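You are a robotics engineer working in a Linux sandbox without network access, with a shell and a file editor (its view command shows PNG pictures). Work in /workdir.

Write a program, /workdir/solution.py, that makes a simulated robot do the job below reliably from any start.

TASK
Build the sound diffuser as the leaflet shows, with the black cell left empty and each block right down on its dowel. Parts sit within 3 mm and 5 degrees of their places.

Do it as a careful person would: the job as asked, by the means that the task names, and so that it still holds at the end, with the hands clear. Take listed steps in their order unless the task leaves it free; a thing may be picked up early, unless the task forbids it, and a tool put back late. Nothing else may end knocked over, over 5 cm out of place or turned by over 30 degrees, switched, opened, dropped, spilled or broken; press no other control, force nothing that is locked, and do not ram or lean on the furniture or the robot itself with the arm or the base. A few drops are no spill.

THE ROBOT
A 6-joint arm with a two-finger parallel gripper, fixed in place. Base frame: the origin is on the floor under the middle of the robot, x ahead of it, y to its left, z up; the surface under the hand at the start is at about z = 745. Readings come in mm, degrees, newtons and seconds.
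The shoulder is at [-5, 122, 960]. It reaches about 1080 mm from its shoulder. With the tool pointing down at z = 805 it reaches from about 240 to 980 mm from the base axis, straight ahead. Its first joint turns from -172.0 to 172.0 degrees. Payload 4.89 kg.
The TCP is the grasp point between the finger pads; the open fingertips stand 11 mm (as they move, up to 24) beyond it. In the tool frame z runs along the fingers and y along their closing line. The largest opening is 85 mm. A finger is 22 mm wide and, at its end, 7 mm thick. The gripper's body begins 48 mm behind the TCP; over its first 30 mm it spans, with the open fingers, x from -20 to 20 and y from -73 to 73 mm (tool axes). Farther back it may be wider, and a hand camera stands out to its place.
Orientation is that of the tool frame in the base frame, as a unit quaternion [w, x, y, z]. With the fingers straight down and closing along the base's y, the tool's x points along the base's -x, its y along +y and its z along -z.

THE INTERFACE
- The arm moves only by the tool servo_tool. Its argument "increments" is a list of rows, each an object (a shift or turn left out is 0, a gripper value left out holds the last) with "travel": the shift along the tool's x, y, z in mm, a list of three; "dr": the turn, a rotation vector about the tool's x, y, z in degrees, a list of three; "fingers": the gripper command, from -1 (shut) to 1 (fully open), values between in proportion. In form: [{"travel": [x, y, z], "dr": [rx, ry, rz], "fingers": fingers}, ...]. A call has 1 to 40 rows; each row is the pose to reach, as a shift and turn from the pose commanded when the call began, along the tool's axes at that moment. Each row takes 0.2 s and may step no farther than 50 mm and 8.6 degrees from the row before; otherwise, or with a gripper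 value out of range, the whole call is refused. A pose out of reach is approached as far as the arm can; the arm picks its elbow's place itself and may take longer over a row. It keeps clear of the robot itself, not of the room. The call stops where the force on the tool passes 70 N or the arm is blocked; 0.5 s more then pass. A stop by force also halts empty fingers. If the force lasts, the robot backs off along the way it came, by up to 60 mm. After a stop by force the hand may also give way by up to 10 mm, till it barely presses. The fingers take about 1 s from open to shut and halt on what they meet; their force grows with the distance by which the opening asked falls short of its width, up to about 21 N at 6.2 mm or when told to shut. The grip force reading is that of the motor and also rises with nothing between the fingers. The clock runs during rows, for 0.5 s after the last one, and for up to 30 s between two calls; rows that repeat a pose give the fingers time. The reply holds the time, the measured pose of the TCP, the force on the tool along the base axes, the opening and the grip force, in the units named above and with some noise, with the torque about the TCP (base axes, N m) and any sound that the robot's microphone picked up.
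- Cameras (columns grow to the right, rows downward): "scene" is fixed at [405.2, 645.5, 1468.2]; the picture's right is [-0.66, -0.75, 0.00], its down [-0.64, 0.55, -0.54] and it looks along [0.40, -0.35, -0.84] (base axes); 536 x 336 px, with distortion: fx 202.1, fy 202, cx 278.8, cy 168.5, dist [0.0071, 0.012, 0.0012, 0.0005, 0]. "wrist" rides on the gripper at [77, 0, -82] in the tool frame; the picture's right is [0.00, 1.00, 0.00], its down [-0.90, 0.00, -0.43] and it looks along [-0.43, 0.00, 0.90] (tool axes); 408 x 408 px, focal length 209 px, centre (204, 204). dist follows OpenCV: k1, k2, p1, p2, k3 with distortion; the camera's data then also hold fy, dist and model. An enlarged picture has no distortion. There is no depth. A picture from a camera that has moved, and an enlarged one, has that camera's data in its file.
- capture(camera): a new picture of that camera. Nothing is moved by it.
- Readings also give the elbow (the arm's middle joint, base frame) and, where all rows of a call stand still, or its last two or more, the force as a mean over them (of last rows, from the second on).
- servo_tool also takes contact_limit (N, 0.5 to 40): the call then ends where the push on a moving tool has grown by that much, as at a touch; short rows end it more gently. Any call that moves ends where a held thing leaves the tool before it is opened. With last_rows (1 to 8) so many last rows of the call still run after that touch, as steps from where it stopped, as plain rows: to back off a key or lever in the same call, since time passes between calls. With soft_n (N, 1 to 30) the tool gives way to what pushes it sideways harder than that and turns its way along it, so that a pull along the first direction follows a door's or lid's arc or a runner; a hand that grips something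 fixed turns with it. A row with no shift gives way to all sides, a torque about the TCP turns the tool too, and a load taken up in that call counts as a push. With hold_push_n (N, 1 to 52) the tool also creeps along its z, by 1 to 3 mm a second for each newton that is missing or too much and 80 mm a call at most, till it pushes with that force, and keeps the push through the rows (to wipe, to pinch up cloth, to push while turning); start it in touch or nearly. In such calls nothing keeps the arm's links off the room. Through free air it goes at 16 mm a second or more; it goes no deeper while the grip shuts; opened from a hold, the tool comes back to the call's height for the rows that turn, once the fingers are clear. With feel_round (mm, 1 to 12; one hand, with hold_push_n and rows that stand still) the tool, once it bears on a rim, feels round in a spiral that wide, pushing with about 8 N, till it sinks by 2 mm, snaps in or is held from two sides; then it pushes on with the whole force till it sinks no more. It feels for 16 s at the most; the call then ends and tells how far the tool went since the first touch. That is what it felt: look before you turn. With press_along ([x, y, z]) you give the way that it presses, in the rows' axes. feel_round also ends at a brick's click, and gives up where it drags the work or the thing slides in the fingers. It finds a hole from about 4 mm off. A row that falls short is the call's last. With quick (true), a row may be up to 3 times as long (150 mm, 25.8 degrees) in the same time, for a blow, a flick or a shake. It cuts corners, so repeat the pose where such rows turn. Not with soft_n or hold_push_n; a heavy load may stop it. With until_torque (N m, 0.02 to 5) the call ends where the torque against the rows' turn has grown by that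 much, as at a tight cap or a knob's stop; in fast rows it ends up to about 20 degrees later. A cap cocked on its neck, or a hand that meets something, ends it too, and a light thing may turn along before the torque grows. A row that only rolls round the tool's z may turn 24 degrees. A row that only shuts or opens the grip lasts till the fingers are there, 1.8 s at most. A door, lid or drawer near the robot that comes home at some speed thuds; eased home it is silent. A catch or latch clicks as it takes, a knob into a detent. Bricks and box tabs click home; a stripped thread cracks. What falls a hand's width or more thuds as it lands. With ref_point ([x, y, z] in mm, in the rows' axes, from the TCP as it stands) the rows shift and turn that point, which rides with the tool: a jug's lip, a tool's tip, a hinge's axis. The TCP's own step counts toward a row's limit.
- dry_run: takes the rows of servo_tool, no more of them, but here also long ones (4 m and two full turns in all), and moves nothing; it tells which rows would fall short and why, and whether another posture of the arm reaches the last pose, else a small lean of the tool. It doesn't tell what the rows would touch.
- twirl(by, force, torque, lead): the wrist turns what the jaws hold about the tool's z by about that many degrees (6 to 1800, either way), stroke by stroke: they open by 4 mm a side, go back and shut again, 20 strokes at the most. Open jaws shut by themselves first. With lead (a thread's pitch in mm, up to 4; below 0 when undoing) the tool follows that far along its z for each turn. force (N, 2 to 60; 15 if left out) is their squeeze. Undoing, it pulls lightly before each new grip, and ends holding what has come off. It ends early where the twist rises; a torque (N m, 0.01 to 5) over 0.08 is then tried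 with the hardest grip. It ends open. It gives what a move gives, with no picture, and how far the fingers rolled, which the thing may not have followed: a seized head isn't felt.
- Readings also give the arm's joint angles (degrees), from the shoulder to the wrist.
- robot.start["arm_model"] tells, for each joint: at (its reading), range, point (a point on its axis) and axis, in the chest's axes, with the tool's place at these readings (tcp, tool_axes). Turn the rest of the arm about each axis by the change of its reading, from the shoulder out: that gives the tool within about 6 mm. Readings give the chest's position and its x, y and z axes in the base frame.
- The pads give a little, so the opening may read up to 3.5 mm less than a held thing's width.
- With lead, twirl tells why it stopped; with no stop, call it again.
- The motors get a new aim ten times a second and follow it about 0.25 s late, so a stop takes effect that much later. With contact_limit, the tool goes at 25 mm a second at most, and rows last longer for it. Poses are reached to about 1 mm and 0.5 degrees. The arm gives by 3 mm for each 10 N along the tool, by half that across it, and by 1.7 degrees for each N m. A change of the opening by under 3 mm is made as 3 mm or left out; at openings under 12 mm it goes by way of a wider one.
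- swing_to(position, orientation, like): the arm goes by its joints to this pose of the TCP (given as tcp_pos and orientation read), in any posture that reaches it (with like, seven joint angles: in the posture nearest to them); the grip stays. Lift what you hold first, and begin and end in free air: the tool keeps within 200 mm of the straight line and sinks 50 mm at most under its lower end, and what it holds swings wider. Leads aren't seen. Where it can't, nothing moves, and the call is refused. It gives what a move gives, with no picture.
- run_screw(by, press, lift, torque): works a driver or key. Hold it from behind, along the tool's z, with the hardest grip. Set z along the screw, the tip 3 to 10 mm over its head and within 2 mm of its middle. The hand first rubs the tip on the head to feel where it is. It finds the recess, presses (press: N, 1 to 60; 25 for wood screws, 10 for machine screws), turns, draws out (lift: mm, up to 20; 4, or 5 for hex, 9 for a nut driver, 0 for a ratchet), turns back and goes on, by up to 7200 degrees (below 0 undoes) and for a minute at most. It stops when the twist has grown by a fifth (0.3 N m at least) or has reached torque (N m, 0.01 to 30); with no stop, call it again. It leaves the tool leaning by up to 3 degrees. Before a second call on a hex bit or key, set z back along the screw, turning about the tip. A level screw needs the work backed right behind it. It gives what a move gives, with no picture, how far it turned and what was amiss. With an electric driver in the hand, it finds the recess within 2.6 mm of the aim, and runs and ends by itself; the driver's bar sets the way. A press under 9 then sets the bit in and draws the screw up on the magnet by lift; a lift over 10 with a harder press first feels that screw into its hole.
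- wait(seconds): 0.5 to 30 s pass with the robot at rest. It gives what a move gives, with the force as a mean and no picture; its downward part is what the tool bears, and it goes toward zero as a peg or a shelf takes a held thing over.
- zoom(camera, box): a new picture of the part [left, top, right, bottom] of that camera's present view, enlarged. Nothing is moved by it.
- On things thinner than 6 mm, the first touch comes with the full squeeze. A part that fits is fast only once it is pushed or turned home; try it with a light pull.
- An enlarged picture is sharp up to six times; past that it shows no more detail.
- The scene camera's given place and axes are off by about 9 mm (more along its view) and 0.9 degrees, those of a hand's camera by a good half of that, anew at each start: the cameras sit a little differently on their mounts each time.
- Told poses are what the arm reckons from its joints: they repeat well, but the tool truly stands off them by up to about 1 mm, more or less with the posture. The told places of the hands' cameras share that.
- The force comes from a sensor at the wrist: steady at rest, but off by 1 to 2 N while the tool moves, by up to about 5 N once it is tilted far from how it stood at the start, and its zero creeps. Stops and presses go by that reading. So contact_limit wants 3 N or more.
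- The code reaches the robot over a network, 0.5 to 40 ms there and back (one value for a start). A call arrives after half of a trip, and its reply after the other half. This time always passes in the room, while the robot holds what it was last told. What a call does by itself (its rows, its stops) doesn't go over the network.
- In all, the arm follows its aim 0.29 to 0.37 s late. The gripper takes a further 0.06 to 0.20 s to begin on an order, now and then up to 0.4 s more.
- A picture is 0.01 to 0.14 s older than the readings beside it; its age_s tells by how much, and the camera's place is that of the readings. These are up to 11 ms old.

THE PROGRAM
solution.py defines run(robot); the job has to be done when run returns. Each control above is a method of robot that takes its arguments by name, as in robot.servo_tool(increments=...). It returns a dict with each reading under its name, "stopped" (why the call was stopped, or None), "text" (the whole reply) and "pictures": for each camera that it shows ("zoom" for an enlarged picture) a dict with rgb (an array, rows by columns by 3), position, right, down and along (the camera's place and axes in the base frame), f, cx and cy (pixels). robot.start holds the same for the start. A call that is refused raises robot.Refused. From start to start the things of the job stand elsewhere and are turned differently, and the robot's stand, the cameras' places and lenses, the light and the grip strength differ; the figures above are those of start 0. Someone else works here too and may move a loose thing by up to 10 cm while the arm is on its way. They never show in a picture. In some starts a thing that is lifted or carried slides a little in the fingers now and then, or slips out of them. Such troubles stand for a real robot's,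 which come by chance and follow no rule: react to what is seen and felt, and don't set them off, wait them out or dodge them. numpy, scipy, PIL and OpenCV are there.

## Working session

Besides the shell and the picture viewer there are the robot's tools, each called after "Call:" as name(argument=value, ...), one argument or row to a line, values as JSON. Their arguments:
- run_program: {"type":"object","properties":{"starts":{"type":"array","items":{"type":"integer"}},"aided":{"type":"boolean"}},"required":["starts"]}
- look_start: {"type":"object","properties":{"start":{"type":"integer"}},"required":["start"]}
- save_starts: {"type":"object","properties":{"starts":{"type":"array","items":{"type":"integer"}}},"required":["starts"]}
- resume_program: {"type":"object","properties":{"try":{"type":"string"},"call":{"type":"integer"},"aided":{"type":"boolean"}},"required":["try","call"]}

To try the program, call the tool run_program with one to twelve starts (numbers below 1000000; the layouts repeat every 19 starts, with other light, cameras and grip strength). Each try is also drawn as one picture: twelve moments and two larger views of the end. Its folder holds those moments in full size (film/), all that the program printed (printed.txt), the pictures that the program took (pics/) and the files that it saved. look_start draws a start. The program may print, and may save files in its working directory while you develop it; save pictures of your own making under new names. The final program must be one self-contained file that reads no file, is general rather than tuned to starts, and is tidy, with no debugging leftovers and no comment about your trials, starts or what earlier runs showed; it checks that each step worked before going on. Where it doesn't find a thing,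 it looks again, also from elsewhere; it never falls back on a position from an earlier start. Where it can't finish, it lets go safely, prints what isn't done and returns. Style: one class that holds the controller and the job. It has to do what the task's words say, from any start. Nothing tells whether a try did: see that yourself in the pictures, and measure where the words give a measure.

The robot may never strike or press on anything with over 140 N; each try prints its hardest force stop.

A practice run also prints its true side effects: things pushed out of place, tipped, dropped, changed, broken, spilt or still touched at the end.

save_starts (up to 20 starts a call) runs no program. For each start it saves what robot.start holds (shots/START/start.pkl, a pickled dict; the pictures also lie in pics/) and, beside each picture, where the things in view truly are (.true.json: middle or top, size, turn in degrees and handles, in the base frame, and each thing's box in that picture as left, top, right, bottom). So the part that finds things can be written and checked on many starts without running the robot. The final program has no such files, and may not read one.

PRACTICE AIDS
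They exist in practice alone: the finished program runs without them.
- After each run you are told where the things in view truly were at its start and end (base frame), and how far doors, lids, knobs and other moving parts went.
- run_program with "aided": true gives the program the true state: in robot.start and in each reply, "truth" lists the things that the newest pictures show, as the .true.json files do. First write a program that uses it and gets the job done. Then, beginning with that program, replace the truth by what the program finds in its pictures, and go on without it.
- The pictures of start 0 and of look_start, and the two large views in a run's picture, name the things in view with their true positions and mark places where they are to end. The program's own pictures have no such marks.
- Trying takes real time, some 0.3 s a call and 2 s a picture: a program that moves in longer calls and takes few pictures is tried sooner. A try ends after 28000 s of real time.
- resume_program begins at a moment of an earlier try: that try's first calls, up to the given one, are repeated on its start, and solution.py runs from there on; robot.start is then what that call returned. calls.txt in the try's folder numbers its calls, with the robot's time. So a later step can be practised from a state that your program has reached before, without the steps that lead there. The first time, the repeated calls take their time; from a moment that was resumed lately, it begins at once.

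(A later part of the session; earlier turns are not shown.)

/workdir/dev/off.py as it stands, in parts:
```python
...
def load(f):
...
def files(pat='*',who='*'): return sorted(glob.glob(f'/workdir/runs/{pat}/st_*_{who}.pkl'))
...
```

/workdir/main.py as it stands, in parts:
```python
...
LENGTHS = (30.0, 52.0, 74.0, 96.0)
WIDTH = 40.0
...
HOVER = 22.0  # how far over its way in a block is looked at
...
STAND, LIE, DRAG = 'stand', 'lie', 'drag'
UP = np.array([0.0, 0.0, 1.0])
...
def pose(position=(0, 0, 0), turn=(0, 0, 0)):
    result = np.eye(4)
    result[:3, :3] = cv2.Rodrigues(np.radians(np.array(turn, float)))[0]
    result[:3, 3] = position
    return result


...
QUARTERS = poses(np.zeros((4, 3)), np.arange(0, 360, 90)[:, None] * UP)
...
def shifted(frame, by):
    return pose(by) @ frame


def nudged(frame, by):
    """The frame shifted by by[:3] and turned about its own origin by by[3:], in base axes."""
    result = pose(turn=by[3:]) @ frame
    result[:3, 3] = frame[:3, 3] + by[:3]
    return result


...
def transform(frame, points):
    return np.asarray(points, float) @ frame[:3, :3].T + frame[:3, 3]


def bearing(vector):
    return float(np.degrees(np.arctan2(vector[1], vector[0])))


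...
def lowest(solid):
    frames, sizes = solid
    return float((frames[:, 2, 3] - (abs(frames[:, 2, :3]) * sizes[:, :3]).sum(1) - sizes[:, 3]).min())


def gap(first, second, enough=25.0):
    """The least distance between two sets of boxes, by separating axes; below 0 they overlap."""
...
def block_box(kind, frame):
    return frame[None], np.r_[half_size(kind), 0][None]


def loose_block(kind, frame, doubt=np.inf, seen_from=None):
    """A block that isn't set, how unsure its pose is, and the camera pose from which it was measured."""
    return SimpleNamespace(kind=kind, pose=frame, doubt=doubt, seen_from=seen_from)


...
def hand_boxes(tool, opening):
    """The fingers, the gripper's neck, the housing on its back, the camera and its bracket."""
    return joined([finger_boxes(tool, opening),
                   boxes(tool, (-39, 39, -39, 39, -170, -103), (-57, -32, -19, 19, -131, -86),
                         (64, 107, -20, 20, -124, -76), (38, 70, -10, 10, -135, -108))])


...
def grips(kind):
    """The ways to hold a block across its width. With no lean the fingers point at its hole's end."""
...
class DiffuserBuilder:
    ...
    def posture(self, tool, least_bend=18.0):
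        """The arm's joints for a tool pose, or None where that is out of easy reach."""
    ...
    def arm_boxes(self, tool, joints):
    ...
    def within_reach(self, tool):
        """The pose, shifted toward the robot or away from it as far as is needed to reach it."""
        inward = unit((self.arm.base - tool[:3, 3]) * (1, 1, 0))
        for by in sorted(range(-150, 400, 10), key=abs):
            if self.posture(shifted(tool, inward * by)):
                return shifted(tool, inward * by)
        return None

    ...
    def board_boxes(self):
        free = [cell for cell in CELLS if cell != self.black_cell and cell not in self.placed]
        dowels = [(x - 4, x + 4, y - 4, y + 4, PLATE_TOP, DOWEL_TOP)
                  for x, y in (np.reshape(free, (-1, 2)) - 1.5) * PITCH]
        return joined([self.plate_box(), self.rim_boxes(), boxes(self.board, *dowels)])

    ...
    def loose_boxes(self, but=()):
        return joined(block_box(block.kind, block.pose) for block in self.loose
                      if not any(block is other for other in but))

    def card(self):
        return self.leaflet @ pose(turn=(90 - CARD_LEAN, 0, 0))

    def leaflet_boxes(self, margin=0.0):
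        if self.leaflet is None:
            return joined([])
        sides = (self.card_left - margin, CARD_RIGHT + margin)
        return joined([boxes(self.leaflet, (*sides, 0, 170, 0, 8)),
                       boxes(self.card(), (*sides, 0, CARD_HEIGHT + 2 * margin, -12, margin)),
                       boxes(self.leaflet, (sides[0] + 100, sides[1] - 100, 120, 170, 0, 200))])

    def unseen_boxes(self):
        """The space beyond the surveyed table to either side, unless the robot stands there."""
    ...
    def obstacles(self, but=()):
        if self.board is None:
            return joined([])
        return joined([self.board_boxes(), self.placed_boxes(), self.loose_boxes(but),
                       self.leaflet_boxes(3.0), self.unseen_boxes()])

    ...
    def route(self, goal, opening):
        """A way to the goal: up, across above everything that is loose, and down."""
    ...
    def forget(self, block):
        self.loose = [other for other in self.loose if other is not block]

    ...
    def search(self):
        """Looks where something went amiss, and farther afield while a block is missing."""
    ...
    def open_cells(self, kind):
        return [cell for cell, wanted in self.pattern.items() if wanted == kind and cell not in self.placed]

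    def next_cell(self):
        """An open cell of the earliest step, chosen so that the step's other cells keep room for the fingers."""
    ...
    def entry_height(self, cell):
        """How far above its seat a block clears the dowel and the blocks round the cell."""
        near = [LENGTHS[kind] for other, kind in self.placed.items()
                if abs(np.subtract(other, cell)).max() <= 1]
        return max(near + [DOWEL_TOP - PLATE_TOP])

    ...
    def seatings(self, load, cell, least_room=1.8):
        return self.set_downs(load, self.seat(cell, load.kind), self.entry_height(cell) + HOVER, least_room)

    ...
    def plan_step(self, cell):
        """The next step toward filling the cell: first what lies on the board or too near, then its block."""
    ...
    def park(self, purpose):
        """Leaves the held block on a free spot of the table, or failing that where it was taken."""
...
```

```bash
cd /workdir/dev; cat off.py; cat > why.py <<'EOF'
from off import *
f=sys.argv[1]
b,pic,truth,d=load(f)
blk=[k for k in b.loose if k.kind==1][0]
print('base',b.arm.base,'block',blk.pose[:3,3],bearing(blk.pose[:3,0]),'r',np.linalg.norm((blk.pose[:3,3]-b.arm.base)[:2]),'card',transform(np.linalg.inv(b.leaflet),blk.pose[:3,3]),b.card_left,blk.doubt, 'bearing',bearing(blk.pose[:3,3]-b.arm.base))
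print([ (k.kind,k.pose[:2,3].round()) for k in b.loose])
obst=b.obstacles([blk])
for load_,fr in itertools.product(grips(1),blk.pose@QUARTERS):
    tool=fr@load_.tool
    j=b.posture(tool); j0=b.posture(tool,0)
    if j0 is None: continue
    parts=dict(leaf=b.leaflet_boxes(3.),loose=b.loose_boxes([blk]),board=b.board_boxes(),uns=b.unseen_boxes())
    print('lean',load_.lean,'hold %.0f'%load_.hold,'yaw %.0f'%bearing(fr[:3,0]),'easy',j is not None,'roll %.0f'%j0.roll,{k:(round(gap(hand_boxes(tool,WIDTH),v),1),round(gap(b.arm_boxes(tool,j0),v),1)) for k,v in parts.items() if k in('leaf','loose')},'low %.0f %.0f'%(lowest(hand_boxes(tool,WIDTH))-b.table,lowest(b.arm_boxes(tool,j0))-b.table))
EOF
OMP_NUM_THREADS=1 python3 why.py ../runs/020_start128/st_232_look_round.pkl
```

```text
"""Offline access to the states that the practice logger pickled."""
import pickle,glob,sys,json,numpy as np,cv2
sys.path.insert(0,'/workdir')
import main as M
from main import *
np.set_printoptions(suppress=True,precision=2,linewidth=200)
KIND={'short':0,'medium':1,'long':2,'longest':3}
def load(f):
    d=pickle.load(open(f,'rb')); b=object.__new__(M.DiffuserBuilder); vars(b).update(d['state'])
    if not hasattr(b,'failures'): b.failures=[]; b.amiss=None
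    if not hasattr(b,'dice'):
        b.dice=np.random.default_rng(0); b.card_left=CARD_LEFT+8
        if b.leaflet is not None: b.leaflet=b.leaflet@pose((130,-3.5,0))
    for k in b.loose: k.seen_from=None
    pic=dict(d['picture']); pic['rgb']=cv2.imdecode(pic['rgb'],1)
    truth=[SimpleNamespace(kind=KIND[t['name'].split()[0]],pose=pose(t['centre'],(0,0,t['yaw'])),tilt=t['tilt'],raw=t) for t in d['truth'] or [] if 'block' in t['name']]
    return b,pic,truth,d
def files(pat='*',who='*'): return sorted(glob.glob(f'/workdir/runs/{pat}/st_*_{who}.pkl'))
def draw(b,view,im,kind,frame,col=(0,255,0),s=1):
    h=half_size(kind); c=np.array(list(itertools.product((-1,1),repeat=3)))
    p=(b.project(view,transform(frame,c*h))[0]+.5)*s-.5
    for i in range(8):
        for j in range(i):
            if abs(c[i]-c[j]).sum()==2: cv2.line(im,tuple(np.int32(p[i]*16)),tuple(np.int32(p[j]*16)),col,1,cv2.LINE_AA,4)
def bgr(pic,s=1): return cv2.resize(np.ascontiguousarray(pic['rgb'][...,::-1]),None,fx=s,fy=s,interpolation=cv2.INTER_CUBIC)
base [ 59.8   0.  960.1] block [923.43 519.24 771.09] -14.961180364110598 r 1007.7070483841054 card [-379.3   29.7   26. ] -345.5 5.207718124776391 bearing 31.015737057507838
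[(2, array([604., 564.])), (2, array([620., 665.])), (2, array([793., 480.])), (3, array([845., 643.])), (3, array([677.,  54.])), (3, array([777.,  91.])), (2, array([671., -28.])), (1, array([923., 519.]))]
lean -70 hold 31 yaw -105 easy False roll 145 {'leaf': (-59.0, 5.5), 'loose': (18.2, -27.6)} low 14 -31
lean -70 hold 28 yaw -105 easy False roll 145 {'leaf': (-56.0, 8.5), 'loose': (18.2, -27.6)} low 20 -25
lean -70 hold 20 yaw -105 easy False roll 145 {'leaf': (-52.8, 9.3), 'loose': (18.2, -27.6)} low 27 -19
lean -70 hold 15 yaw -105 easy False roll 145 {'leaf': (-51.0, 9.3), 'loose': (18.2, -27.6)} low 30 -15
lean -70 hold 26 yaw -105 easy False roll 144 {'leaf': (-62.1, 2.5), 'loose': (18.2, -31.8)} low 6 -39
lean -70 hold 25 yaw -105 easy False roll 144 {'leaf': (-69.1, -4.5), 'loose': (18.2, -31.8)} low -8 -53
lean -70 hold 24 yaw 165 easy False roll -159 {'leaf': (-2.3, 25.0), 'loose': (-21.3, -35.9)} low 20 -41
lean -70 hold 24 yaw -105 easy False roll 144 {'leaf': (-55.1, 9.5), 'loose': (18.2, -31.8)} low 20 -25
lean -70 hold 17 yaw 165 easy False roll -158 {'leaf': (-1.0, 25.0), 'loose': (-25.7, -39.6)} low 6 -55
lean -70 hold 17 yaw -105 easy False roll 144 {'leaf': (-60.4, 4.1), 'loose': (18.2, -38.2)} low 6 -38
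lean -70 hold 17 yaw -105 easy False roll 144 {'leaf': (-67.4, -2.9), 'loose': (18.2, -38.2)} low -8 -52
lean -70 hold 17 yaw 165 easy False roll -158 {'leaf': (4.1, 25.0), 'loose': (-24.1, -43.8)} low 20 -41
lean -70 hold 17 yaw -105 easy False roll 144 {'leaf': (-53.4, 11.1), 'loose': (18.2, -38.2)} low 20 -24
lean -60 hold 31 yaw 165 easy True roll -151 {'leaf': (-4.9, 25.0), 'loose': (-6.5, -25.5)} low 20 10
lean -60 hold 31 yaw -105 easy True roll 135 {'leaf': (-53.4, 16.2), 'loose': (18.2, -11.3)} low 20 31
lean -60 hold 26 yaw 165 easy True roll -151 {'leaf': (-4.9, 25.0), 'loose': (-1.3, -25.5)} low 26 16
lean -60 hold 26 yaw -105 easy True roll 135 {'leaf': (-50.4, 19.2), 'loose': (18.2, -10.8)} low 26 37
lean -60 hold 18 yaw 165 easy True roll -151 {'leaf': (-2.1, 25.0), 'loose': (0.5, -25.5)} low 32 23
lean -60 hold 18 yaw -105 easy True roll 135 {'leaf': (-47.2, 22.5), 'loose': (18.2, -10.3)} low 32 43
lean -60 hold 26 yaw 165 easy True roll -151 {'leaf': (-3.4, 25.0), 'loose': (-17.3, -29.7)} low 11 2
lean -60 hold 26 yaw -105 easy True roll 135 {'leaf': (-56.6, 13.1), 'loose': (18.2, -17.0)} low 11 23
lean -60 hold 25 yaw 165 easy True roll -151 {'leaf': (-3.4, 25.0), 'loose': (-21.2, -29.7)} low -3 -12
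lean -60 hold 25 yaw -105 easy True roll 135 {'leaf': (-63.6, 6.1), 'loose': (18.2, -17.9)} low -3 9
lean -60 hold 23 yaw 165 easy True roll -151 {'leaf': (-0.2, 25.0), 'loose': (-5.3, -29.7)} low 25 16
lean -60 hold 23 yaw -105 easy True roll 135 {'leaf': (-49.6, 20.1), 'loose': (18.2, -15.9)} low 25 37
lean -60 hold 16 yaw 165 easy True roll -151 {'leaf': (-0.1, 25.0), 'loose': (-21.3, -35.1)} low 11 2
lean -60 hold 16 yaw -105 easy True roll 134 {'leaf': (-54.9, 14.7), 'loose': (18.2, -23.3)} low 11 24
lean -60 hold 16 yaw 165 easy True roll -151 {'leaf': (-1.5, 25.0), 'loose': (-25.7, -35.1)} low -3 -12
lean -60 hold 16 yaw -105 easy True roll 134 {'leaf': (-61.9, 7.7), 'loose': (18.2, -24.2)} low -3 10
lean -60 hold 16 yaw 165 easy True roll -151 {'leaf': (4.1, 25.0), 'loose': (-9.3, -35.1)} low 25 16
lean -60 hold 16 yaw -105 easy True roll 134 {'leaf': (-47.9, 21.7), 'loose': (18.2, -22.3)} low 25 38
lean -50 hold 30 yaw 165 easy True roll -146 {'leaf': (-5.1, 25.0), 'loose': (5.4, -2.2)} low 20 65
lean -50 hold 30 yaw -105 easy True roll 130 {'leaf': (-48.6, 24.6), 'loose': (18.9, 9.7)} low 20 85
lean -50 hold 25 yaw 165 easy True roll -146 {'leaf': (-5.1, 25.0), 'loose': (6.8, 1.4)} low 26 71
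lean -50 hold 25 yaw -105 easy True roll 130 {'leaf': (-45.6, 25.0), 'loose': (20.7, 15.7)} low 26 91
lean -50 hold 17 yaw 165 easy True roll -146 {'leaf': (-3.3, 25.0), 'loose': (10.4, 5.4)} low 32 77
lean -50 hold 17 yaw -105 easy True roll 130 {'leaf': (-42.4, 25.0), 'loose': (22.5, 22.2)} low 32 98
lean -50 hold 27 yaw 165 easy True roll -146 {'leaf': (-3.4, 25.0), 'loose': (-0.5, -7.6)} low 11 56
lean -50 hold 27 yaw -105 easy True roll 129 {'leaf': (-51.8, 21.5), 'loose': (18.2, 0.9)} low 11 76
lean -50 hold 22 yaw 165 easy True roll -146 {'leaf': (-1.0, 25.0), 'loose': (2.8, 0.8)} low 25 70
lean -50 hold 22 yaw -105 easy True roll 129 {'leaf': (-44.8, 25.0), 'loose': (18.6, 14.9)} low 25 90
lean -50 hold 16 yaw 165 easy True roll -145 {'leaf': (-0.8, 25.0), 'loose': (-5.6, -7.7)} low 11 56
lean -50 hold 16 yaw -105 easy True roll 129 {'leaf': (-50.1, 23.1), 'loose': (18.2, 1.5)} low 11 77
lean -50 hold 16 yaw 165 easy True roll -145 {'leaf': (-1.5, 25.0), 'loose': (-16.2, -14.8)} low -3 42
lean -50 hold 16 yaw -105 easy True roll 129 {'leaf': (-57.1, 16.1), 'loose': (18.2, -9.5)} low -3 63
lean -50 hold 15 yaw 165 easy True roll -145 {'leaf': (4.1, 25.0), 'loose': (-1.0, 0.9)} low 25 70
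lean -50 hold 15 yaw -105 easy True roll 129 {'leaf': (-43.1, 25.0), 'loose': (18.2, 15.5)} low 25 91
lean -40 hold 30 yaw 165 easy True roll -143 {'leaf': (-5.2, 25.0), 'loose': (17.2, 25.0)} low 20 114
lean -40 hold 30 yaw -105 easy True roll 127 {'leaf': (-44.8, 25.0), 'loose': (23.9, 25.0)} low 20 118
lean -40 hold 24 yaw 165 easy True roll -143 {'leaf': (-5.2, 25.0), 'loose': (19.8, 25.0)} low 26 120
lean -40 hold 24 yaw -105 easy True roll 127 {'leaf': (-41.8, 25.0), 'loose': (25.0, 25.0)} low 26 124
lean -40 hold 16 yaw 165 easy True roll -143 {'leaf': (-4.6, 25.0), 'loose': (22.6, 25.0)} low 32 126
lean -40 hold 16 yaw -105 easy True roll 127 {'leaf': (-38.5, 25.0), 'loose': (25.0, 25.0)} low 32 130
lean -40 hold 28 yaw 165 easy True roll -142 {'leaf': (-3.5, 25.0), 'loose': (9.6, 25.0)} low 11 105
lean -40 hold 28 yaw -105 easy True roll 127 {'leaf': (-47.8, 25.0), 'loose': (20.2, 25.0)} low 11 108
lean -40 hold 22 yaw 165 easy True roll -142 {'leaf': (-2.0, 25.0), 'loose': (15.6, 25.0)} low 25 119
lean -40 hold 22 yaw -105 easy True roll 127 {'leaf': (-40.8, 25.0), 'loose': (23.2, 25.0)} low 25 122
lean -40 hold 17 yaw 165 easy True roll -142 {'leaf': (-1.6, 25.0), 'loose': (5.5, 25.0)} low 11 105
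lean -40 hold 17 yaw -105 easy True roll 126 {'leaf': (-46.2, 25.0), 'loose': (18.3, 25.0)} low 11 108
lean -40 hold 17 yaw 165 easy True roll -142 {'leaf': (-1.6, 25.0), 'loose': (0.9, 24.4)} low -3 91
lean -40 hold 17 yaw -105 easy True roll 126 {'leaf': (-53.2, 22.0), 'loose': (18.2, 25.0)} low -3 94
lean -40 hold 15 yaw 165 easy True roll -142 {'leaf': (4.1, 25.0), 'loose': (11.5, 25.0)} low 25 119
lean -40 hold 15 yaw -105 easy True roll 126 {'leaf': (-39.2, 25.0), 'loose': (21.2, 25.0)} low 25 122
lean -30 hold 30 yaw -105 easy False roll 126 {'leaf': (-42.0, 25.0), 'loose': (25.0, 25.0)} low 20 133
lean -30 hold 23 yaw -105 easy False roll 126 {'leaf': (-39.0, 25.0), 'loose': (25.0, 25.0)} low 26 139
lean -30 hold 16 yaw -105 easy False roll 126 {'leaf': (-35.8, 25.0), 'loose': (25.0, 25.0)} low 32 146
lean 30 hold 30 yaw 75 easy False roll -54 {'leaf': (-42.0, 25.0), 'loose': (25.0, 25.0)} low 20 133
lean 30 hold 23 yaw 75 easy False roll -54 {'leaf': (-39.0, 25.0), 'loose': (25.0, 25.0)} low 26 139
lean 30 hold 16 yaw 75 easy False roll -54 {'leaf': (-35.8, 25.0), 'loose': (25.0, 25.0)} low 32 146
lean 40 hold 30 yaw -15 easy True roll 37 {'leaf': (-5.2, 25.0), 'loose': (17.2, 25.0)} low 20 114
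lean 40 hold 30 yaw 75 easy True roll -53 {'leaf': (-44.8, 25.0), 'loose': (23.9, 25.0)} low 20 118
lean 40 hold 24 yaw -15 easy True roll 37 {'leaf': (-5.2, 25.0), 'loose': (19.8, 25.0)} low 26 120
lean 40 hold 24 yaw 75 easy True roll -53 {'leaf': (-41.8, 25.0), 'loose': (25.0, 25.0)} low 26 124
lean 40 hold 16 yaw -15 easy True roll 37 {'leaf': (-4.6, 25.0), 'loose': (22.6, 25.0)} low 32 126
lean 40 hold 16 yaw 75 easy True roll -53 {'leaf': (-38.5, 25.0), 'loose': (25.0, 25.0)} low 32 130
lean 40 hold 28 yaw -15 easy True roll 38 {'leaf': (-3.5, 25.0), 'loose': (9.6, 25.0)} low 11 105
lean 40 hold 28 yaw 75 easy True roll -53 {'leaf': (-47.8, 25.0), 'loose': (20.2, 25.0)} low 11 108
lean 40 hold 22 yaw -15 easy True roll 38 {'leaf': (-2.0, 25.0), 'loose': (15.6, 25.0)} low 25 119
lean 40 hold 22 yaw 75 easy True roll -53 {'leaf': (-40.8, 25.0), 'loose': (23.2, 25.0)} low 25 122
lean 40 hold 17 yaw -15 easy True roll 38 {'leaf': (-1.6, 25.0), 'loose': (5.5, 25.0)} low 11 105
lean 40 hold 17 yaw 75 easy True roll -54 {'leaf': (-46.2, 25.0), 'loose': (18.3, 25.0)} low 11 108
lean 40 hold 17 yaw -15 easy True roll 38 {'leaf': (-1.6, 25.0), 'loose': (0.9, 24.4)} low -3 91
lean 40 hold 17 yaw 75 easy True roll -54 {'leaf': (-53.2, 22.0), 'loose': (18.2, 25.0)} low -3 94
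lean 40 hold 15 yaw -15 easy True roll 38 {'leaf': (4.1, 25.0), 'loose': (11.5, 25.0)} low 25 119
lean 40 hold 15 yaw 75 easy True roll -54 {'leaf': (-39.2, 25.0), 'loose': (21.2, 25.0)} low 25 122
lean 50 hold 30 yaw -15 easy True roll 34 {'leaf': (-5.1, 25.0), 'loose': (5.4, -2.2)} low 10 65
lean 50 hold 30 yaw 75 easy True roll -50 {'leaf': (-48.6, 24.6), 'loose': (18.9, 9.7)} low 10 85
lean 50 hold 25 yaw -15 easy True roll 34 {'leaf': (-5.1, 25.0), 'loose': (6.8, 1.4)} low 16 71
lean 50 hold 25 yaw 75 easy True roll -50 {'leaf': (-45.6, 25.0), 'loose': (20.7, 15.7)} low 16 91
lean 50 hold 17 yaw -15 easy True roll 34 {'leaf': (-3.3, 25.0), 'loose': (10.4, 5.4)} low 23 77
lean 50 hold 17 yaw 75 easy True roll -50 {'leaf': (-42.4, 25.0), 'loose': (22.5, 22.2)} low 23 98
lean 50 hold 27 yaw -15 easy True roll 34 {'leaf': (-3.4, 25.0), 'loose': (-0.5, -7.6)} low 1 56
lean 50 hold 27 yaw 75 easy True roll -51 {'leaf': (-51.8, 21.5), 'loose': (18.2, 0.9)} low 1 76
lean 50 hold 22 yaw -15 easy True roll 34 {'leaf': (-1.0, 25.0), 'loose': (2.8, 0.8)} low 15 70
lean 50 hold 22 yaw 75 easy True roll -51 {'leaf': (-44.8, 25.0), 'loose': (18.6, 14.9)} low 15 90
lean 50 hold 16 yaw -15 easy True roll 35 {'leaf': (-0.8, 25.0), 'loose': (-5.6, -7.7)} low 1 56
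lean 50 hold 16 yaw 75 easy True roll -51 {'leaf': (-50.1, 23.1), 'loose': (18.2, 1.5)} low 1 77
lean 50 hold 16 yaw -15 easy True roll 35 {'leaf': (-1.5, 25.0), 'loose': (-16.2, -14.8)} low -13 42
lean 50 hold 16 yaw 75 easy True roll -51 {'leaf': (-57.1, 16.1), 'loose': (18.2, -9.5)} low -13 63
lean 50 hold 15 yaw -15 easy True roll 35 {'leaf': (4.1, 25.0), 'loose': (-1.0, 0.9)} low 15 70
lean 50 hold 15 yaw 75 easy True roll -51 {'leaf': (-43.1, 25.0), 'loose': (18.2, 15.5)} low 15 91
lean 60 hold 31 yaw -15 easy True roll 29 {'leaf': (-4.9, 25.0), 'loose': (-6.5, -25.5)} low -13 10
lean 60 hold 31 yaw 75 easy True roll -45 {'leaf': (-53.4, 16.2), 'loose': (18.2, -11.3)} low -13 31
lean 60 hold 26 yaw -15 easy True roll 29 {'leaf': (-4.9, 25.0), 'loose': (-1.3, -25.5)} low -7 16
lean 60 hold 26 yaw 75 easy True roll -45 {'leaf': (-50.4, 19.2), 'loose': (18.2, -10.8)} low -7 37
lean 60 hold 18 yaw -15 easy True roll 29 {'leaf': (-2.1, 25.0), 'loose': (0.5, -25.5)} low -1 23
lean 60 hold 18 yaw 75 easy True roll -45 {'leaf': (-47.2, 22.5), 'loose': (18.2, -10.3)} low -1 43
lean 60 hold 26 yaw -15 easy True roll 29 {'leaf': (-3.4, 25.0), 'loose': (-17.3, -29.7)} low -22 2
lean 60 hold 26 yaw 75 easy True roll -45 {'leaf': (-56.6, 13.1), 'loose': (18.2, -17.0)} low -22 23
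lean 60 hold 25 yaw -15 easy True roll 29 {'leaf': (-3.4, 25.0), 'loose': (-21.2, -29.7)} low -36 -12
lean 60 hold 25 yaw 75 easy True roll -45 {'leaf': (-63.6, 6.1), 'loose': (18.2, -17.9)} low -36 9
lean 60 hold 23 yaw -15 easy True roll 29 {'leaf': (-0.2, 25.0), 'loose': (-5.3, -29.7)} low -8 16
lean 60 hold 23 yaw 75 easy True roll -45 {'leaf': (-49.6, 20.1), 'loose': (18.2, -15.9)} low -8 37
lean 60 hold 16 yaw -15 easy True roll 29 {'leaf': (-0.1, 25.0), 'loose': (-21.3, -35.1)} low -22 2
lean 60 hold 16 yaw 75 easy True roll -46 {'leaf': (-54.9, 14.7), 'loose': (18.2, -23.3)} low -22 24
lean 60 hold 16 yaw -15 easy True roll 29 {'leaf': (-1.5, 25.0), 'loose': (-25.7, -35.1)} low -36 -12
lean 60 hold 16 yaw 75 easy True roll -46 {'leaf': (-61.9, 7.7), 'loose': (18.2, -24.2)} low -36 10
lean 60 hold 16 yaw -15 easy True roll 29 {'leaf': (4.1, 25.0), 'loose': (-9.3, -35.1)} low -8 16
lean 60 hold 16 yaw 75 easy True roll -46 {'leaf': (-47.9, 21.7), 'loose': (18.2, -22.3)} low -8 38
lean 70 hold 31 yaw 75 easy False roll -35 {'leaf': (-59.0, 5.5), 'loose': (18.2, -27.6)} low -36 -31
lean 70 hold 28 yaw 75 easy False roll -35 {'leaf': (-56.0, 8.5), 'loose': (18.2, -27.6)} low -30 -25
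lean 70 hold 20 yaw 75 easy False roll -35 {'leaf': (-52.8, 9.3), 'loose': (18.2, -27.6)} low -24 -19
lean 70 hold 15 yaw 75 easy False roll -35 {'leaf': (-51.0, 9.3), 'loose': (18.2, -27.6)} low -20 -15
lean 70 hold 26 yaw 75 easy False roll -36 {'leaf': (-62.1, 2.5), 'loose': (18.2, -31.8)} low -44 -39
lean 70 hold 25 yaw 75 easy False roll -36 {'leaf': (-69.1, -4.5), 'loose': (18.2, -31.8)} low -58 -53
lean 70 hold 24 yaw -15 easy False roll 21 {'leaf': (-2.3, 25.0), 'loose': (-21.3, -35.9)} low -30 -41
lean 70 hold 24 yaw 75 easy False roll -36 {'leaf': (-55.1, 9.5), 'loose': (18.2, -31.8)} low -30 -25
lean 70 hold 17 yaw -15 easy False roll 22 {'leaf': (-1.0, 25.0), 'loose': (-25.7, -39.6)} low -44 -55
lean 70 hold 17 yaw 75 easy False roll -36 {'leaf': (-60.4, 4.1), 'loose': (18.2, -38.2)} low -44 -38
lean 70 hold 17 yaw 75 easy False roll -36 {'leaf': (-67.4, -2.9), 'loose': (18.2, -38.2)} low -58 -52
lean 70 hold 17 yaw -15 easy False roll 22 {'leaf': (4.1, 25.0), 'loose': (-24.1, -43.8)} low -30 -41
lean 70 hold 17 yaw 75 easy False roll -36 {'leaf': (-53.4, 11.1), 'loose': (18.2, -38.2)} low -30 -24
```

```bash
cd /workdir/dev; cat > reg.py <<'EOF'
from off import *
import re
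seen={}
for f in files('0[12]*','survey'):
    n=int(re.search(r'start(\d+)',f).group(1))
    seen[n%19]=f
im=np.full((900,1400,3),255,np.uint8); P=lambda p:tuple(np.int32((p[0]+700,300-p[1])).tolist())
for lay,f in sorted(seen.items()):
    b,pic,truth,d=load(f)
    if b.leaflet is None: continue
    inv=np.linalg.inv(b.leaflet); bd=transform(inv,b.board[:3,3]); base=transform(inv,b.arm.base)
    pts=np.array([transform(inv,k.pose[:3,3]) for k in b.loose])
    r=[np.linalg.norm((k.pose[:3,3]-b.arm.base)[:2]) for k in b.loose]
    print(lay,f.split('/')[-2],len(pts),'board',bd[:2].round(),'base',base[:2].round(),'z %.0f'%b.arm.base[2],'table %.0f'%b.table,'r max %.0f min %.0f'%(max(r),min(r)),'x',pts[:,0].min().round(),pts[:,0].max().round(),'y',pts[:,1].min().round(),pts[:,1].max().round())
    for p,k in zip(pts,b.loose): cv2.circle(im,P(p),4,((0,180,180),(200,200,0),(40,40,160),(0,150,255))[k.kind],-1)
    cv2.circle(im,P(bd),6,(0,0,0),1)
cv2.rectangle(im,P((-344,0)),P((77,160)),(0,0,0),1)
cv2.imwrite('../pics/m.png',im)
EOF
OMP_NUM_THREADS=1 python3 reg.py
```

```text
0 020_start133 14 board [ -62. -127.] base [ 290. -862.] z 960 table 745 r max 968 min 603 x -412.0 223.0 y -363.0 -13.0
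1 017_start115 14 board [ -99. -237.] base [ 135. -762.] z 960 table 745 r max 860 min 466 x -441.0 181.0 y -297.0 -58.0
2 017_start116 15 board [-134. -133.] base [ 119. -834.] z 960 table 746 r max 947 min 503 x -513.0 110.0 y -402.0 -33.0
3 017_start117 14 board [-154. -137.] base [ 131. -808.] z 960 table 745 r max 993 min 397 x -530.0 219.0 y -427.0 -42.0
4 020_start118 15 board [ -60. -168.] base [  84. -792.] z 960 table 746 r max 839 min 411 x -356.0 263.0 y -382.0 -30.0
5 020_start119 12 board [-161. -195.] base [-86. 509.] z 960 table 745 r max 948 min 635 x -475.0 77.0 y -428.0 -49.0
6 020_start120 14 board [-123. -161.] base [-109. -833.] z 960 table 745 r max 817 min 496 x -483.0 238.0 y -350.0 -71.0
7 014_start102 15 board [-120. -124.] base [ 139. -840.] z 960 table 745 r max 947 min 445 x -425.0 142.0 y -406.0 -70.0
8 014_start103 13 board [ -82. -292.] base [ 186. -820.] z 960 table 745 r max 960 min 509 x -443.0 153.0 y -351.0 -44.0
9 014_start104 14 board [  13. -182.] base [ 404. -689.] z 960 table 745 r max 915 min 405 x -333.0 321.0 y -293.0 -23.0
10 014_start105 14 board [-131. -158.] base [ 184. -761.] z 960 table 745 r max 884 min 435 x -481.0 160.0 y -350.0 -53.0
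11 015_start106 15 board [-142. -184.] base [ 221. -734.] z 960 table 746 r max 918 min 420 x -530.0 145.0 y -354.0 -50.0
12 020_start126 13 board [-124. -158.] base [-127. -896.] z 960 table 745 r max 881 min 526 x -501.0 122.0 y -386.0 -49.0
13 014_start108 11 board [-197. -130.] base [ 120. -724.] z 960 table 745 r max 861 min 384 x -490.0 140.0 y -365.0 -79.0
14 020_start128 14 board [-172. -219.] base [ 159. -822.] z 960 table 745 r max 1014 min 450 x -517.0 173.0 y -376.0 -37.0
15 020_start129 14 board [-119. -118.] base [ 87. 509.] z 960 table 746 r max 952 min 597 x -471.0 138.0 y -352.0 -53.0
16 020_start130 15 board [-139. -158.] base [-40. 518.] z 960 table 745 r max 910 min 584 x -496.0 216.0 y -390.0 -51.0
17 017_start112 14 board [-217. -138.] base [  24. -806.] z 960 table 744 r max 926 min 494 x -546.0 74.0 y -336.0 -56.0
18 017_start113 15 board [ -42. -170.] base [ 252. -746.] z 960 table 745 r max 892 min 400 x -421.0 227.0 y -418.0 -42.0
```

View /workdir/pics/m.png

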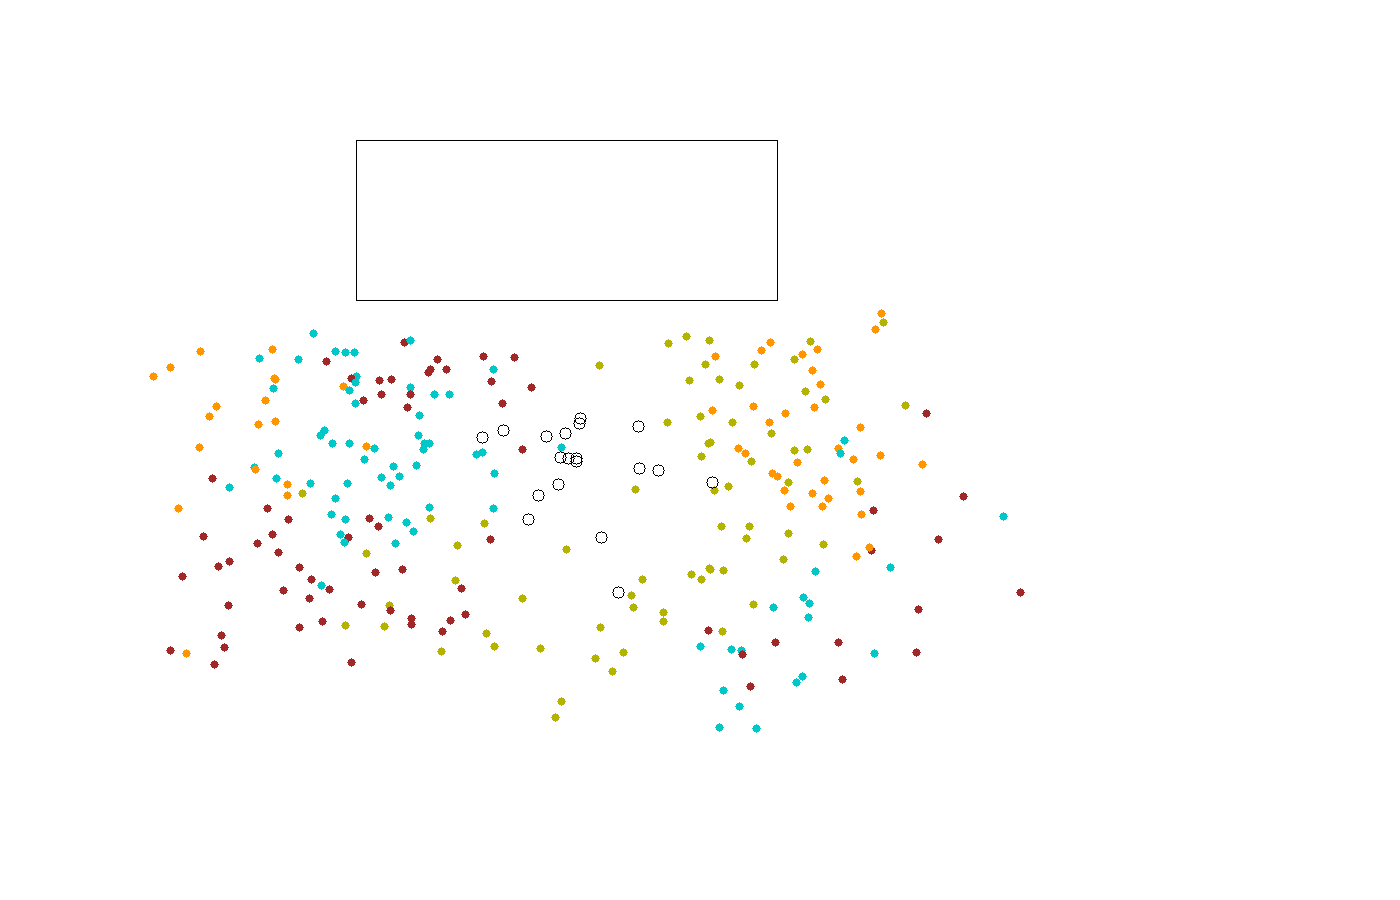

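```bash
cd /workdir/dev; cat > mc2.py <<'EOF'
"""mc2.py n: standing blocks beside the card's edges; plans only"""
from off import *
from multiprocessing import Pool
import time,re
FS=[f for f in files('0[12]*','approach') if re.search(r'runs/(01[4-7]|02)',f) and int(re.search(r'st_(\d+)',f).group(1))<50]
def one(seed):
    rng=np.random.default_rng(seed)
    if seed<0 or seed%4==0:
        f='/workdir/runs/020_start128/st_232_look_round.pkl'; b,pic,truth,d=load(f)
        blk=[k for k in b.loose if k.kind==1][0]; kind=1
        blk.pose=nudged(blk.pose,rng.uniform(-1,1,6)*(3,3,0,0,0,3)); b.card_left+=rng.uniform(-4,3); fr=blk.pose
    else:
        f=FS[rng.integers(len(FS))]; b,pic,truth,d=load(f); kind=int(rng.integers(4))
        for _ in range(100):
            x=(-344-20-rng.uniform(14,70)) if rng.random()<.6 else 77+20+rng.uniform(14,70)
            p=transform(b.leaflet,(x,rng.uniform(-20,50),LENGTHS[kind]/2)); fr=pose(p,(0,0,rng.uniform(0,360)))
            if np.linalg.norm((p-b.arm.base)[:2])<1020 and gap(block_box(kind,fr),b.loose_boxes(),60)>35: break
        else: return None
        for k in [k for k in b.loose if k.kind<=kind]:
            if k.kind<kind or len(b.open_cells(kind))>1: b.placed[b.next_cell()]=k.kind
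            b.forget(k)
        while b.pattern[b.next_cell()]<kind: b.placed[b.next_cell()]=b.pattern[b.next_cell()]
        blk=loose_block(kind,fr,1); b.loose.append(blk)
    b.card_margin=3.0; b.failures=[]
    cell=b.next_cell(); steps=[]; t=time.time(); card=transform(np.linalg.inv(b.leaflet),fr[:3,3]); r=np.linalg.norm((fr[:3,3]-b.arm.base)[:2])
    def park_only(target,rise): 
        goal=shifted(target,UP*rise)@np.linalg.inv(b.held.grip)
        if b.route(goal,WIDTH) is None: steps.append('noroute'); return False
        b.aim=b.tool=goal; return True
    b.hold_over=park_only; b.lower=lambda *a:True; b.let_go=lambda:setattr(b,'held',None)
    ok=False
    for i in range(8):
        g=b.plan_step(cell)
        if g is None:
            steps.append('NONE')
            if b.card_margin: b.card_margin=0.0; continue
            break
        if g.purpose==DRAG:
            steps.append('drag%s/tilt %.0f/open %d/z %d'%(g.way[:2].round(),np.degrees(np.arccos(-g.tool[2,2])),g.opening,g.tool[2,3]-b.table))
            if b.route(g.tool@pose((0,0,-60)),g.opening) is None: steps.append('noway'); b.failures.append(g.tool); continue
            g.block.pose=shifted(g.block.pose,g.way); b.aim=b.tool=b.within_reach(shifted(g.tool,g.way+UP*120)); continue
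        if b.route(g.above,g.opening) is None: steps.append('noway'); b.failures.append(g.tool); continue
        steps.append(f'{"own" if g.block.kind==kind else "k%d"%g.block.kind}:{g.purpose if g.purpose!=cell else "cell"}/{g.load.lean}/{g.load.hold:.0f}')
        b.forget(g.block); b.held=SimpleNamespace(kind=g.block.kind,grip=g.load.grip,origin=g.tool@g.load.grip); b.aim=b.tool=g.lift[1]
        if g.purpose==cell:
            ok=park_only(b.seatings(b.held,cell,.6)[0],b.entry_height(cell)+HOVER)
            if ok: break
        b.park(g.purpose)
        if b.held: steps.append('STUCK'); break
    return ok,seed,f.split('/')[-2],kind,'r %.0f'%r,'card',card[:2].round(),b.card_left,'%.0fs'%(time.time()-t),steps
if __name__=='__main__':
    R=[r for r in Pool(2).map(one,range(int(sys.argv[1])) if len(sys.argv)==2 else [int(a) for a in sys.argv[1:]],1) if r]
    for name,S in (('128',[r for r in R if r[1]%4==0]),('other',[r for r in R if r[1]%4])): print(name,len(S),'ok',sum(r[0] for r in S),'steps',Counter(len(r[-1]) for r in S if r[0]))
    for r in R:
        if not r[0] or len(r[-1])>2 or len(sys.argv)>2: print(*r)
EOF
time OMP_NUM_THREADS=1 python3 mc2.py 120
```

```text
multiprocessing.pool.RemoteTraceback: 
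"""
Traceback (most recent call last):
  File "/workdir/dev/mc2.py", line 22, in one
    while b.pattern[b.next_cell()]<kind: b.placed[b.next_cell()]=b.pattern[b.next_cell()]
          ~~~~~~~~~^^^^^^^^^^^^^^^
KeyError: None
"""

The above exception was the direct cause of the following exception:

Traceback (most recent call last):
  File "/workdir/dev/mc2.py", line 52, in <module>
    R=[r for r in Pool(2).map(one,range(int(sys.argv[1])) if len(sys.argv)==2 else [int(a) for a in sys.argv[1:]],1) if r]
                  ~~~~~~~~~~~^^^^^^^^^^^^^^^^^^^^^^^^^^^^^^^^^^^^^^^^^^^^^^^^^^^^^^^^^^^^^^^^^^^^^^^^^^^^^^^^^^^^^^^
KeyError: None

real	0m21.465s
user	0m41.107s
sys	0m0.163s
```

```bash
cd /workdir/dev; python3 - <<'EOF'
s=open('mc2.py').read()
s=s.replace("""        for k in [k for k in b.loose if k.kind<=kind]:
            if k.kind<kind or len(b.open_cells(kind))>1: b.placed[b.next_cell()]=k.kind
            b.forget(k)
        while b.pattern[b.next_cell()]<kind: b.placed[b.next_cell()]=b.pattern[b.next_cell()]
""","""        b.loose=[k for k in b.loose if k.kind>kind]
        while b.pattern[b.next_cell()]<kind or len(b.open_cells(kind))>1:
            c=b.next_cell(); b.placed[c]=b.pattern[c]
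""")
open('mc2.py','w').write(s)
EOF
time OMP_NUM_THREADS=1 python3 mc2.py 160
```

```text
128 40 ok 18 steps Counter({2: 18})
other 116 ok 109 steps Counter({1: 101, 2: 5, 3: 2, 4: 1})
False 0 020_start128 1 r 1008 card [-378.   31.] -345.25354956962974 1s ['NONE', 'NONE']
False 20 020_start128 1 r 1006 card [-379.   28.] -348.8072332692703 1s ['NONE', 'NONE']
False 30 014_start102 0 r 1007 card [-383.   21.] -339.5 1s ['NONE', 'NONE']
False 36 020_start128 1 r 1006 card [-379.   28.] -345.75201412842387 1s ['NONE', 'NONE']
False 40 020_start128 1 r 1009 card [-380.   31.] -346.17021775735316 1s ['NONE', 'NONE']
False 43 017_start113 2 r 1007 card [-379.   39.] -338.5 0s ['NONE', 'NONE']
False 44 020_start128 1 r 1005 card [-378.   27.] -348.35868310250254 1s ['NONE', 'NONE']
False 48 020_start128 1 r 1007 card [-380.   29.] -345.37109900842466 1s ['NONE', 'NONE']
False 52 020_start128 1 r 1009 card [-380.   30.] -346.71358212519056 1s ['NONE', 'NONE']
False 56 020_start128 1 r 1007 card [-376.   31.] -345.2535818058168 1s ['NONE', 'NONE']
True 57 014_start102 2 r 1004 card [-389.   14.] -339.5 1s ['k3:stand/20/30', 'own:stand/50/16', 'own:cell/0/32']
False 59 020_start120 2 r 921 card [-378.   48.] -365.0 1s ['NONE', 'NONE']
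False 60 020_start128 1 r 1005 card [-376.   29.] -342.72270780531653 1s ['NONE', 'NONE']
False 65 014_start105 0 r 991 card [-399.   40.] -336.5 1s ['NONE', 'NONE']
False 68 020_start128 1 r 1009 card [-381.   30.] -348.58833853831356 1s ['NONE', 'NONE']
False 72 020_start128 1 r 1008 card [-376.   32.] -345.48684513618304 1s ['NONE', 'NONE']
False 80 020_start128 1 r 1007 card [-376.   31.] -345.0330628009914 1s ['NONE', 'NONE']
False 85 020_start118 0 r 942 card [-404.   13.] -338.5 1s ['NONE', 'NONE']
False 88 020_start128 1 r 1007 card [-380.   28.] -348.29019489110476 1s ['NONE', 'NONE']
False 92 020_start128 1 r 1007 card [-377.   30.] -349.25495856214314 1s ['NONE', 'NONE']
False 96 020_start128 1 r 1010 card [-381.   31.] -348.851146300281 1s ['NONE', 'NONE']
True 103 017_start114 1 r 919 card [112.  40.] -337.5 1s ['k3:stand/0/32', 'own:stand/40/22', 'own:cell/0/32']
False 108 020_start128 1 r 1010 card [-380.   32.] -346.1646888767362 1s ['NONE', 'NONE']
False 116 020_start128 1 r 1007 card [-382.   28.] -347.3988577680868 1s ['NONE', 'NONE']
False 120 020_start128 1 r 1008 card [-377.   32.] -345.69724828418947 1s ['NONE', 'NONE']
False 124 020_start128 1 r 1010 card [-381.   31.] -348.2496988568977 1s ['NONE', 'NONE']
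False 126 014_start108 0 r 772 card [115.  49.] -338.5 2s ['NONE', 'NONE']
False 140 020_start128 1 r 1009 card [-380.   31.] -346.2190949539587 1s ['NONE', 'NONE']
False 144 020_start128 1 r 1008 card [-377.   32.] -342.9096451892089 1s ['NONE', 'NONE']
False 150 017_start113 0 r 1015 card [-411.   23.] -338.5 1s ['NONE', 'NONE']
False 156 020_start128 1 r 1004 card [-376.   28.] -342.97303223519395 1s ['NONE', 'NONE']
True 157 014_start100 1 r 518 card [113.  30.] -337.5 4s ['noway', 'k3:stand/0/32', 'own:stand/-40/17', 'own:cell/0/32']
real	0m36.049s
user	1m8.634s
sys	0m0.157s
```

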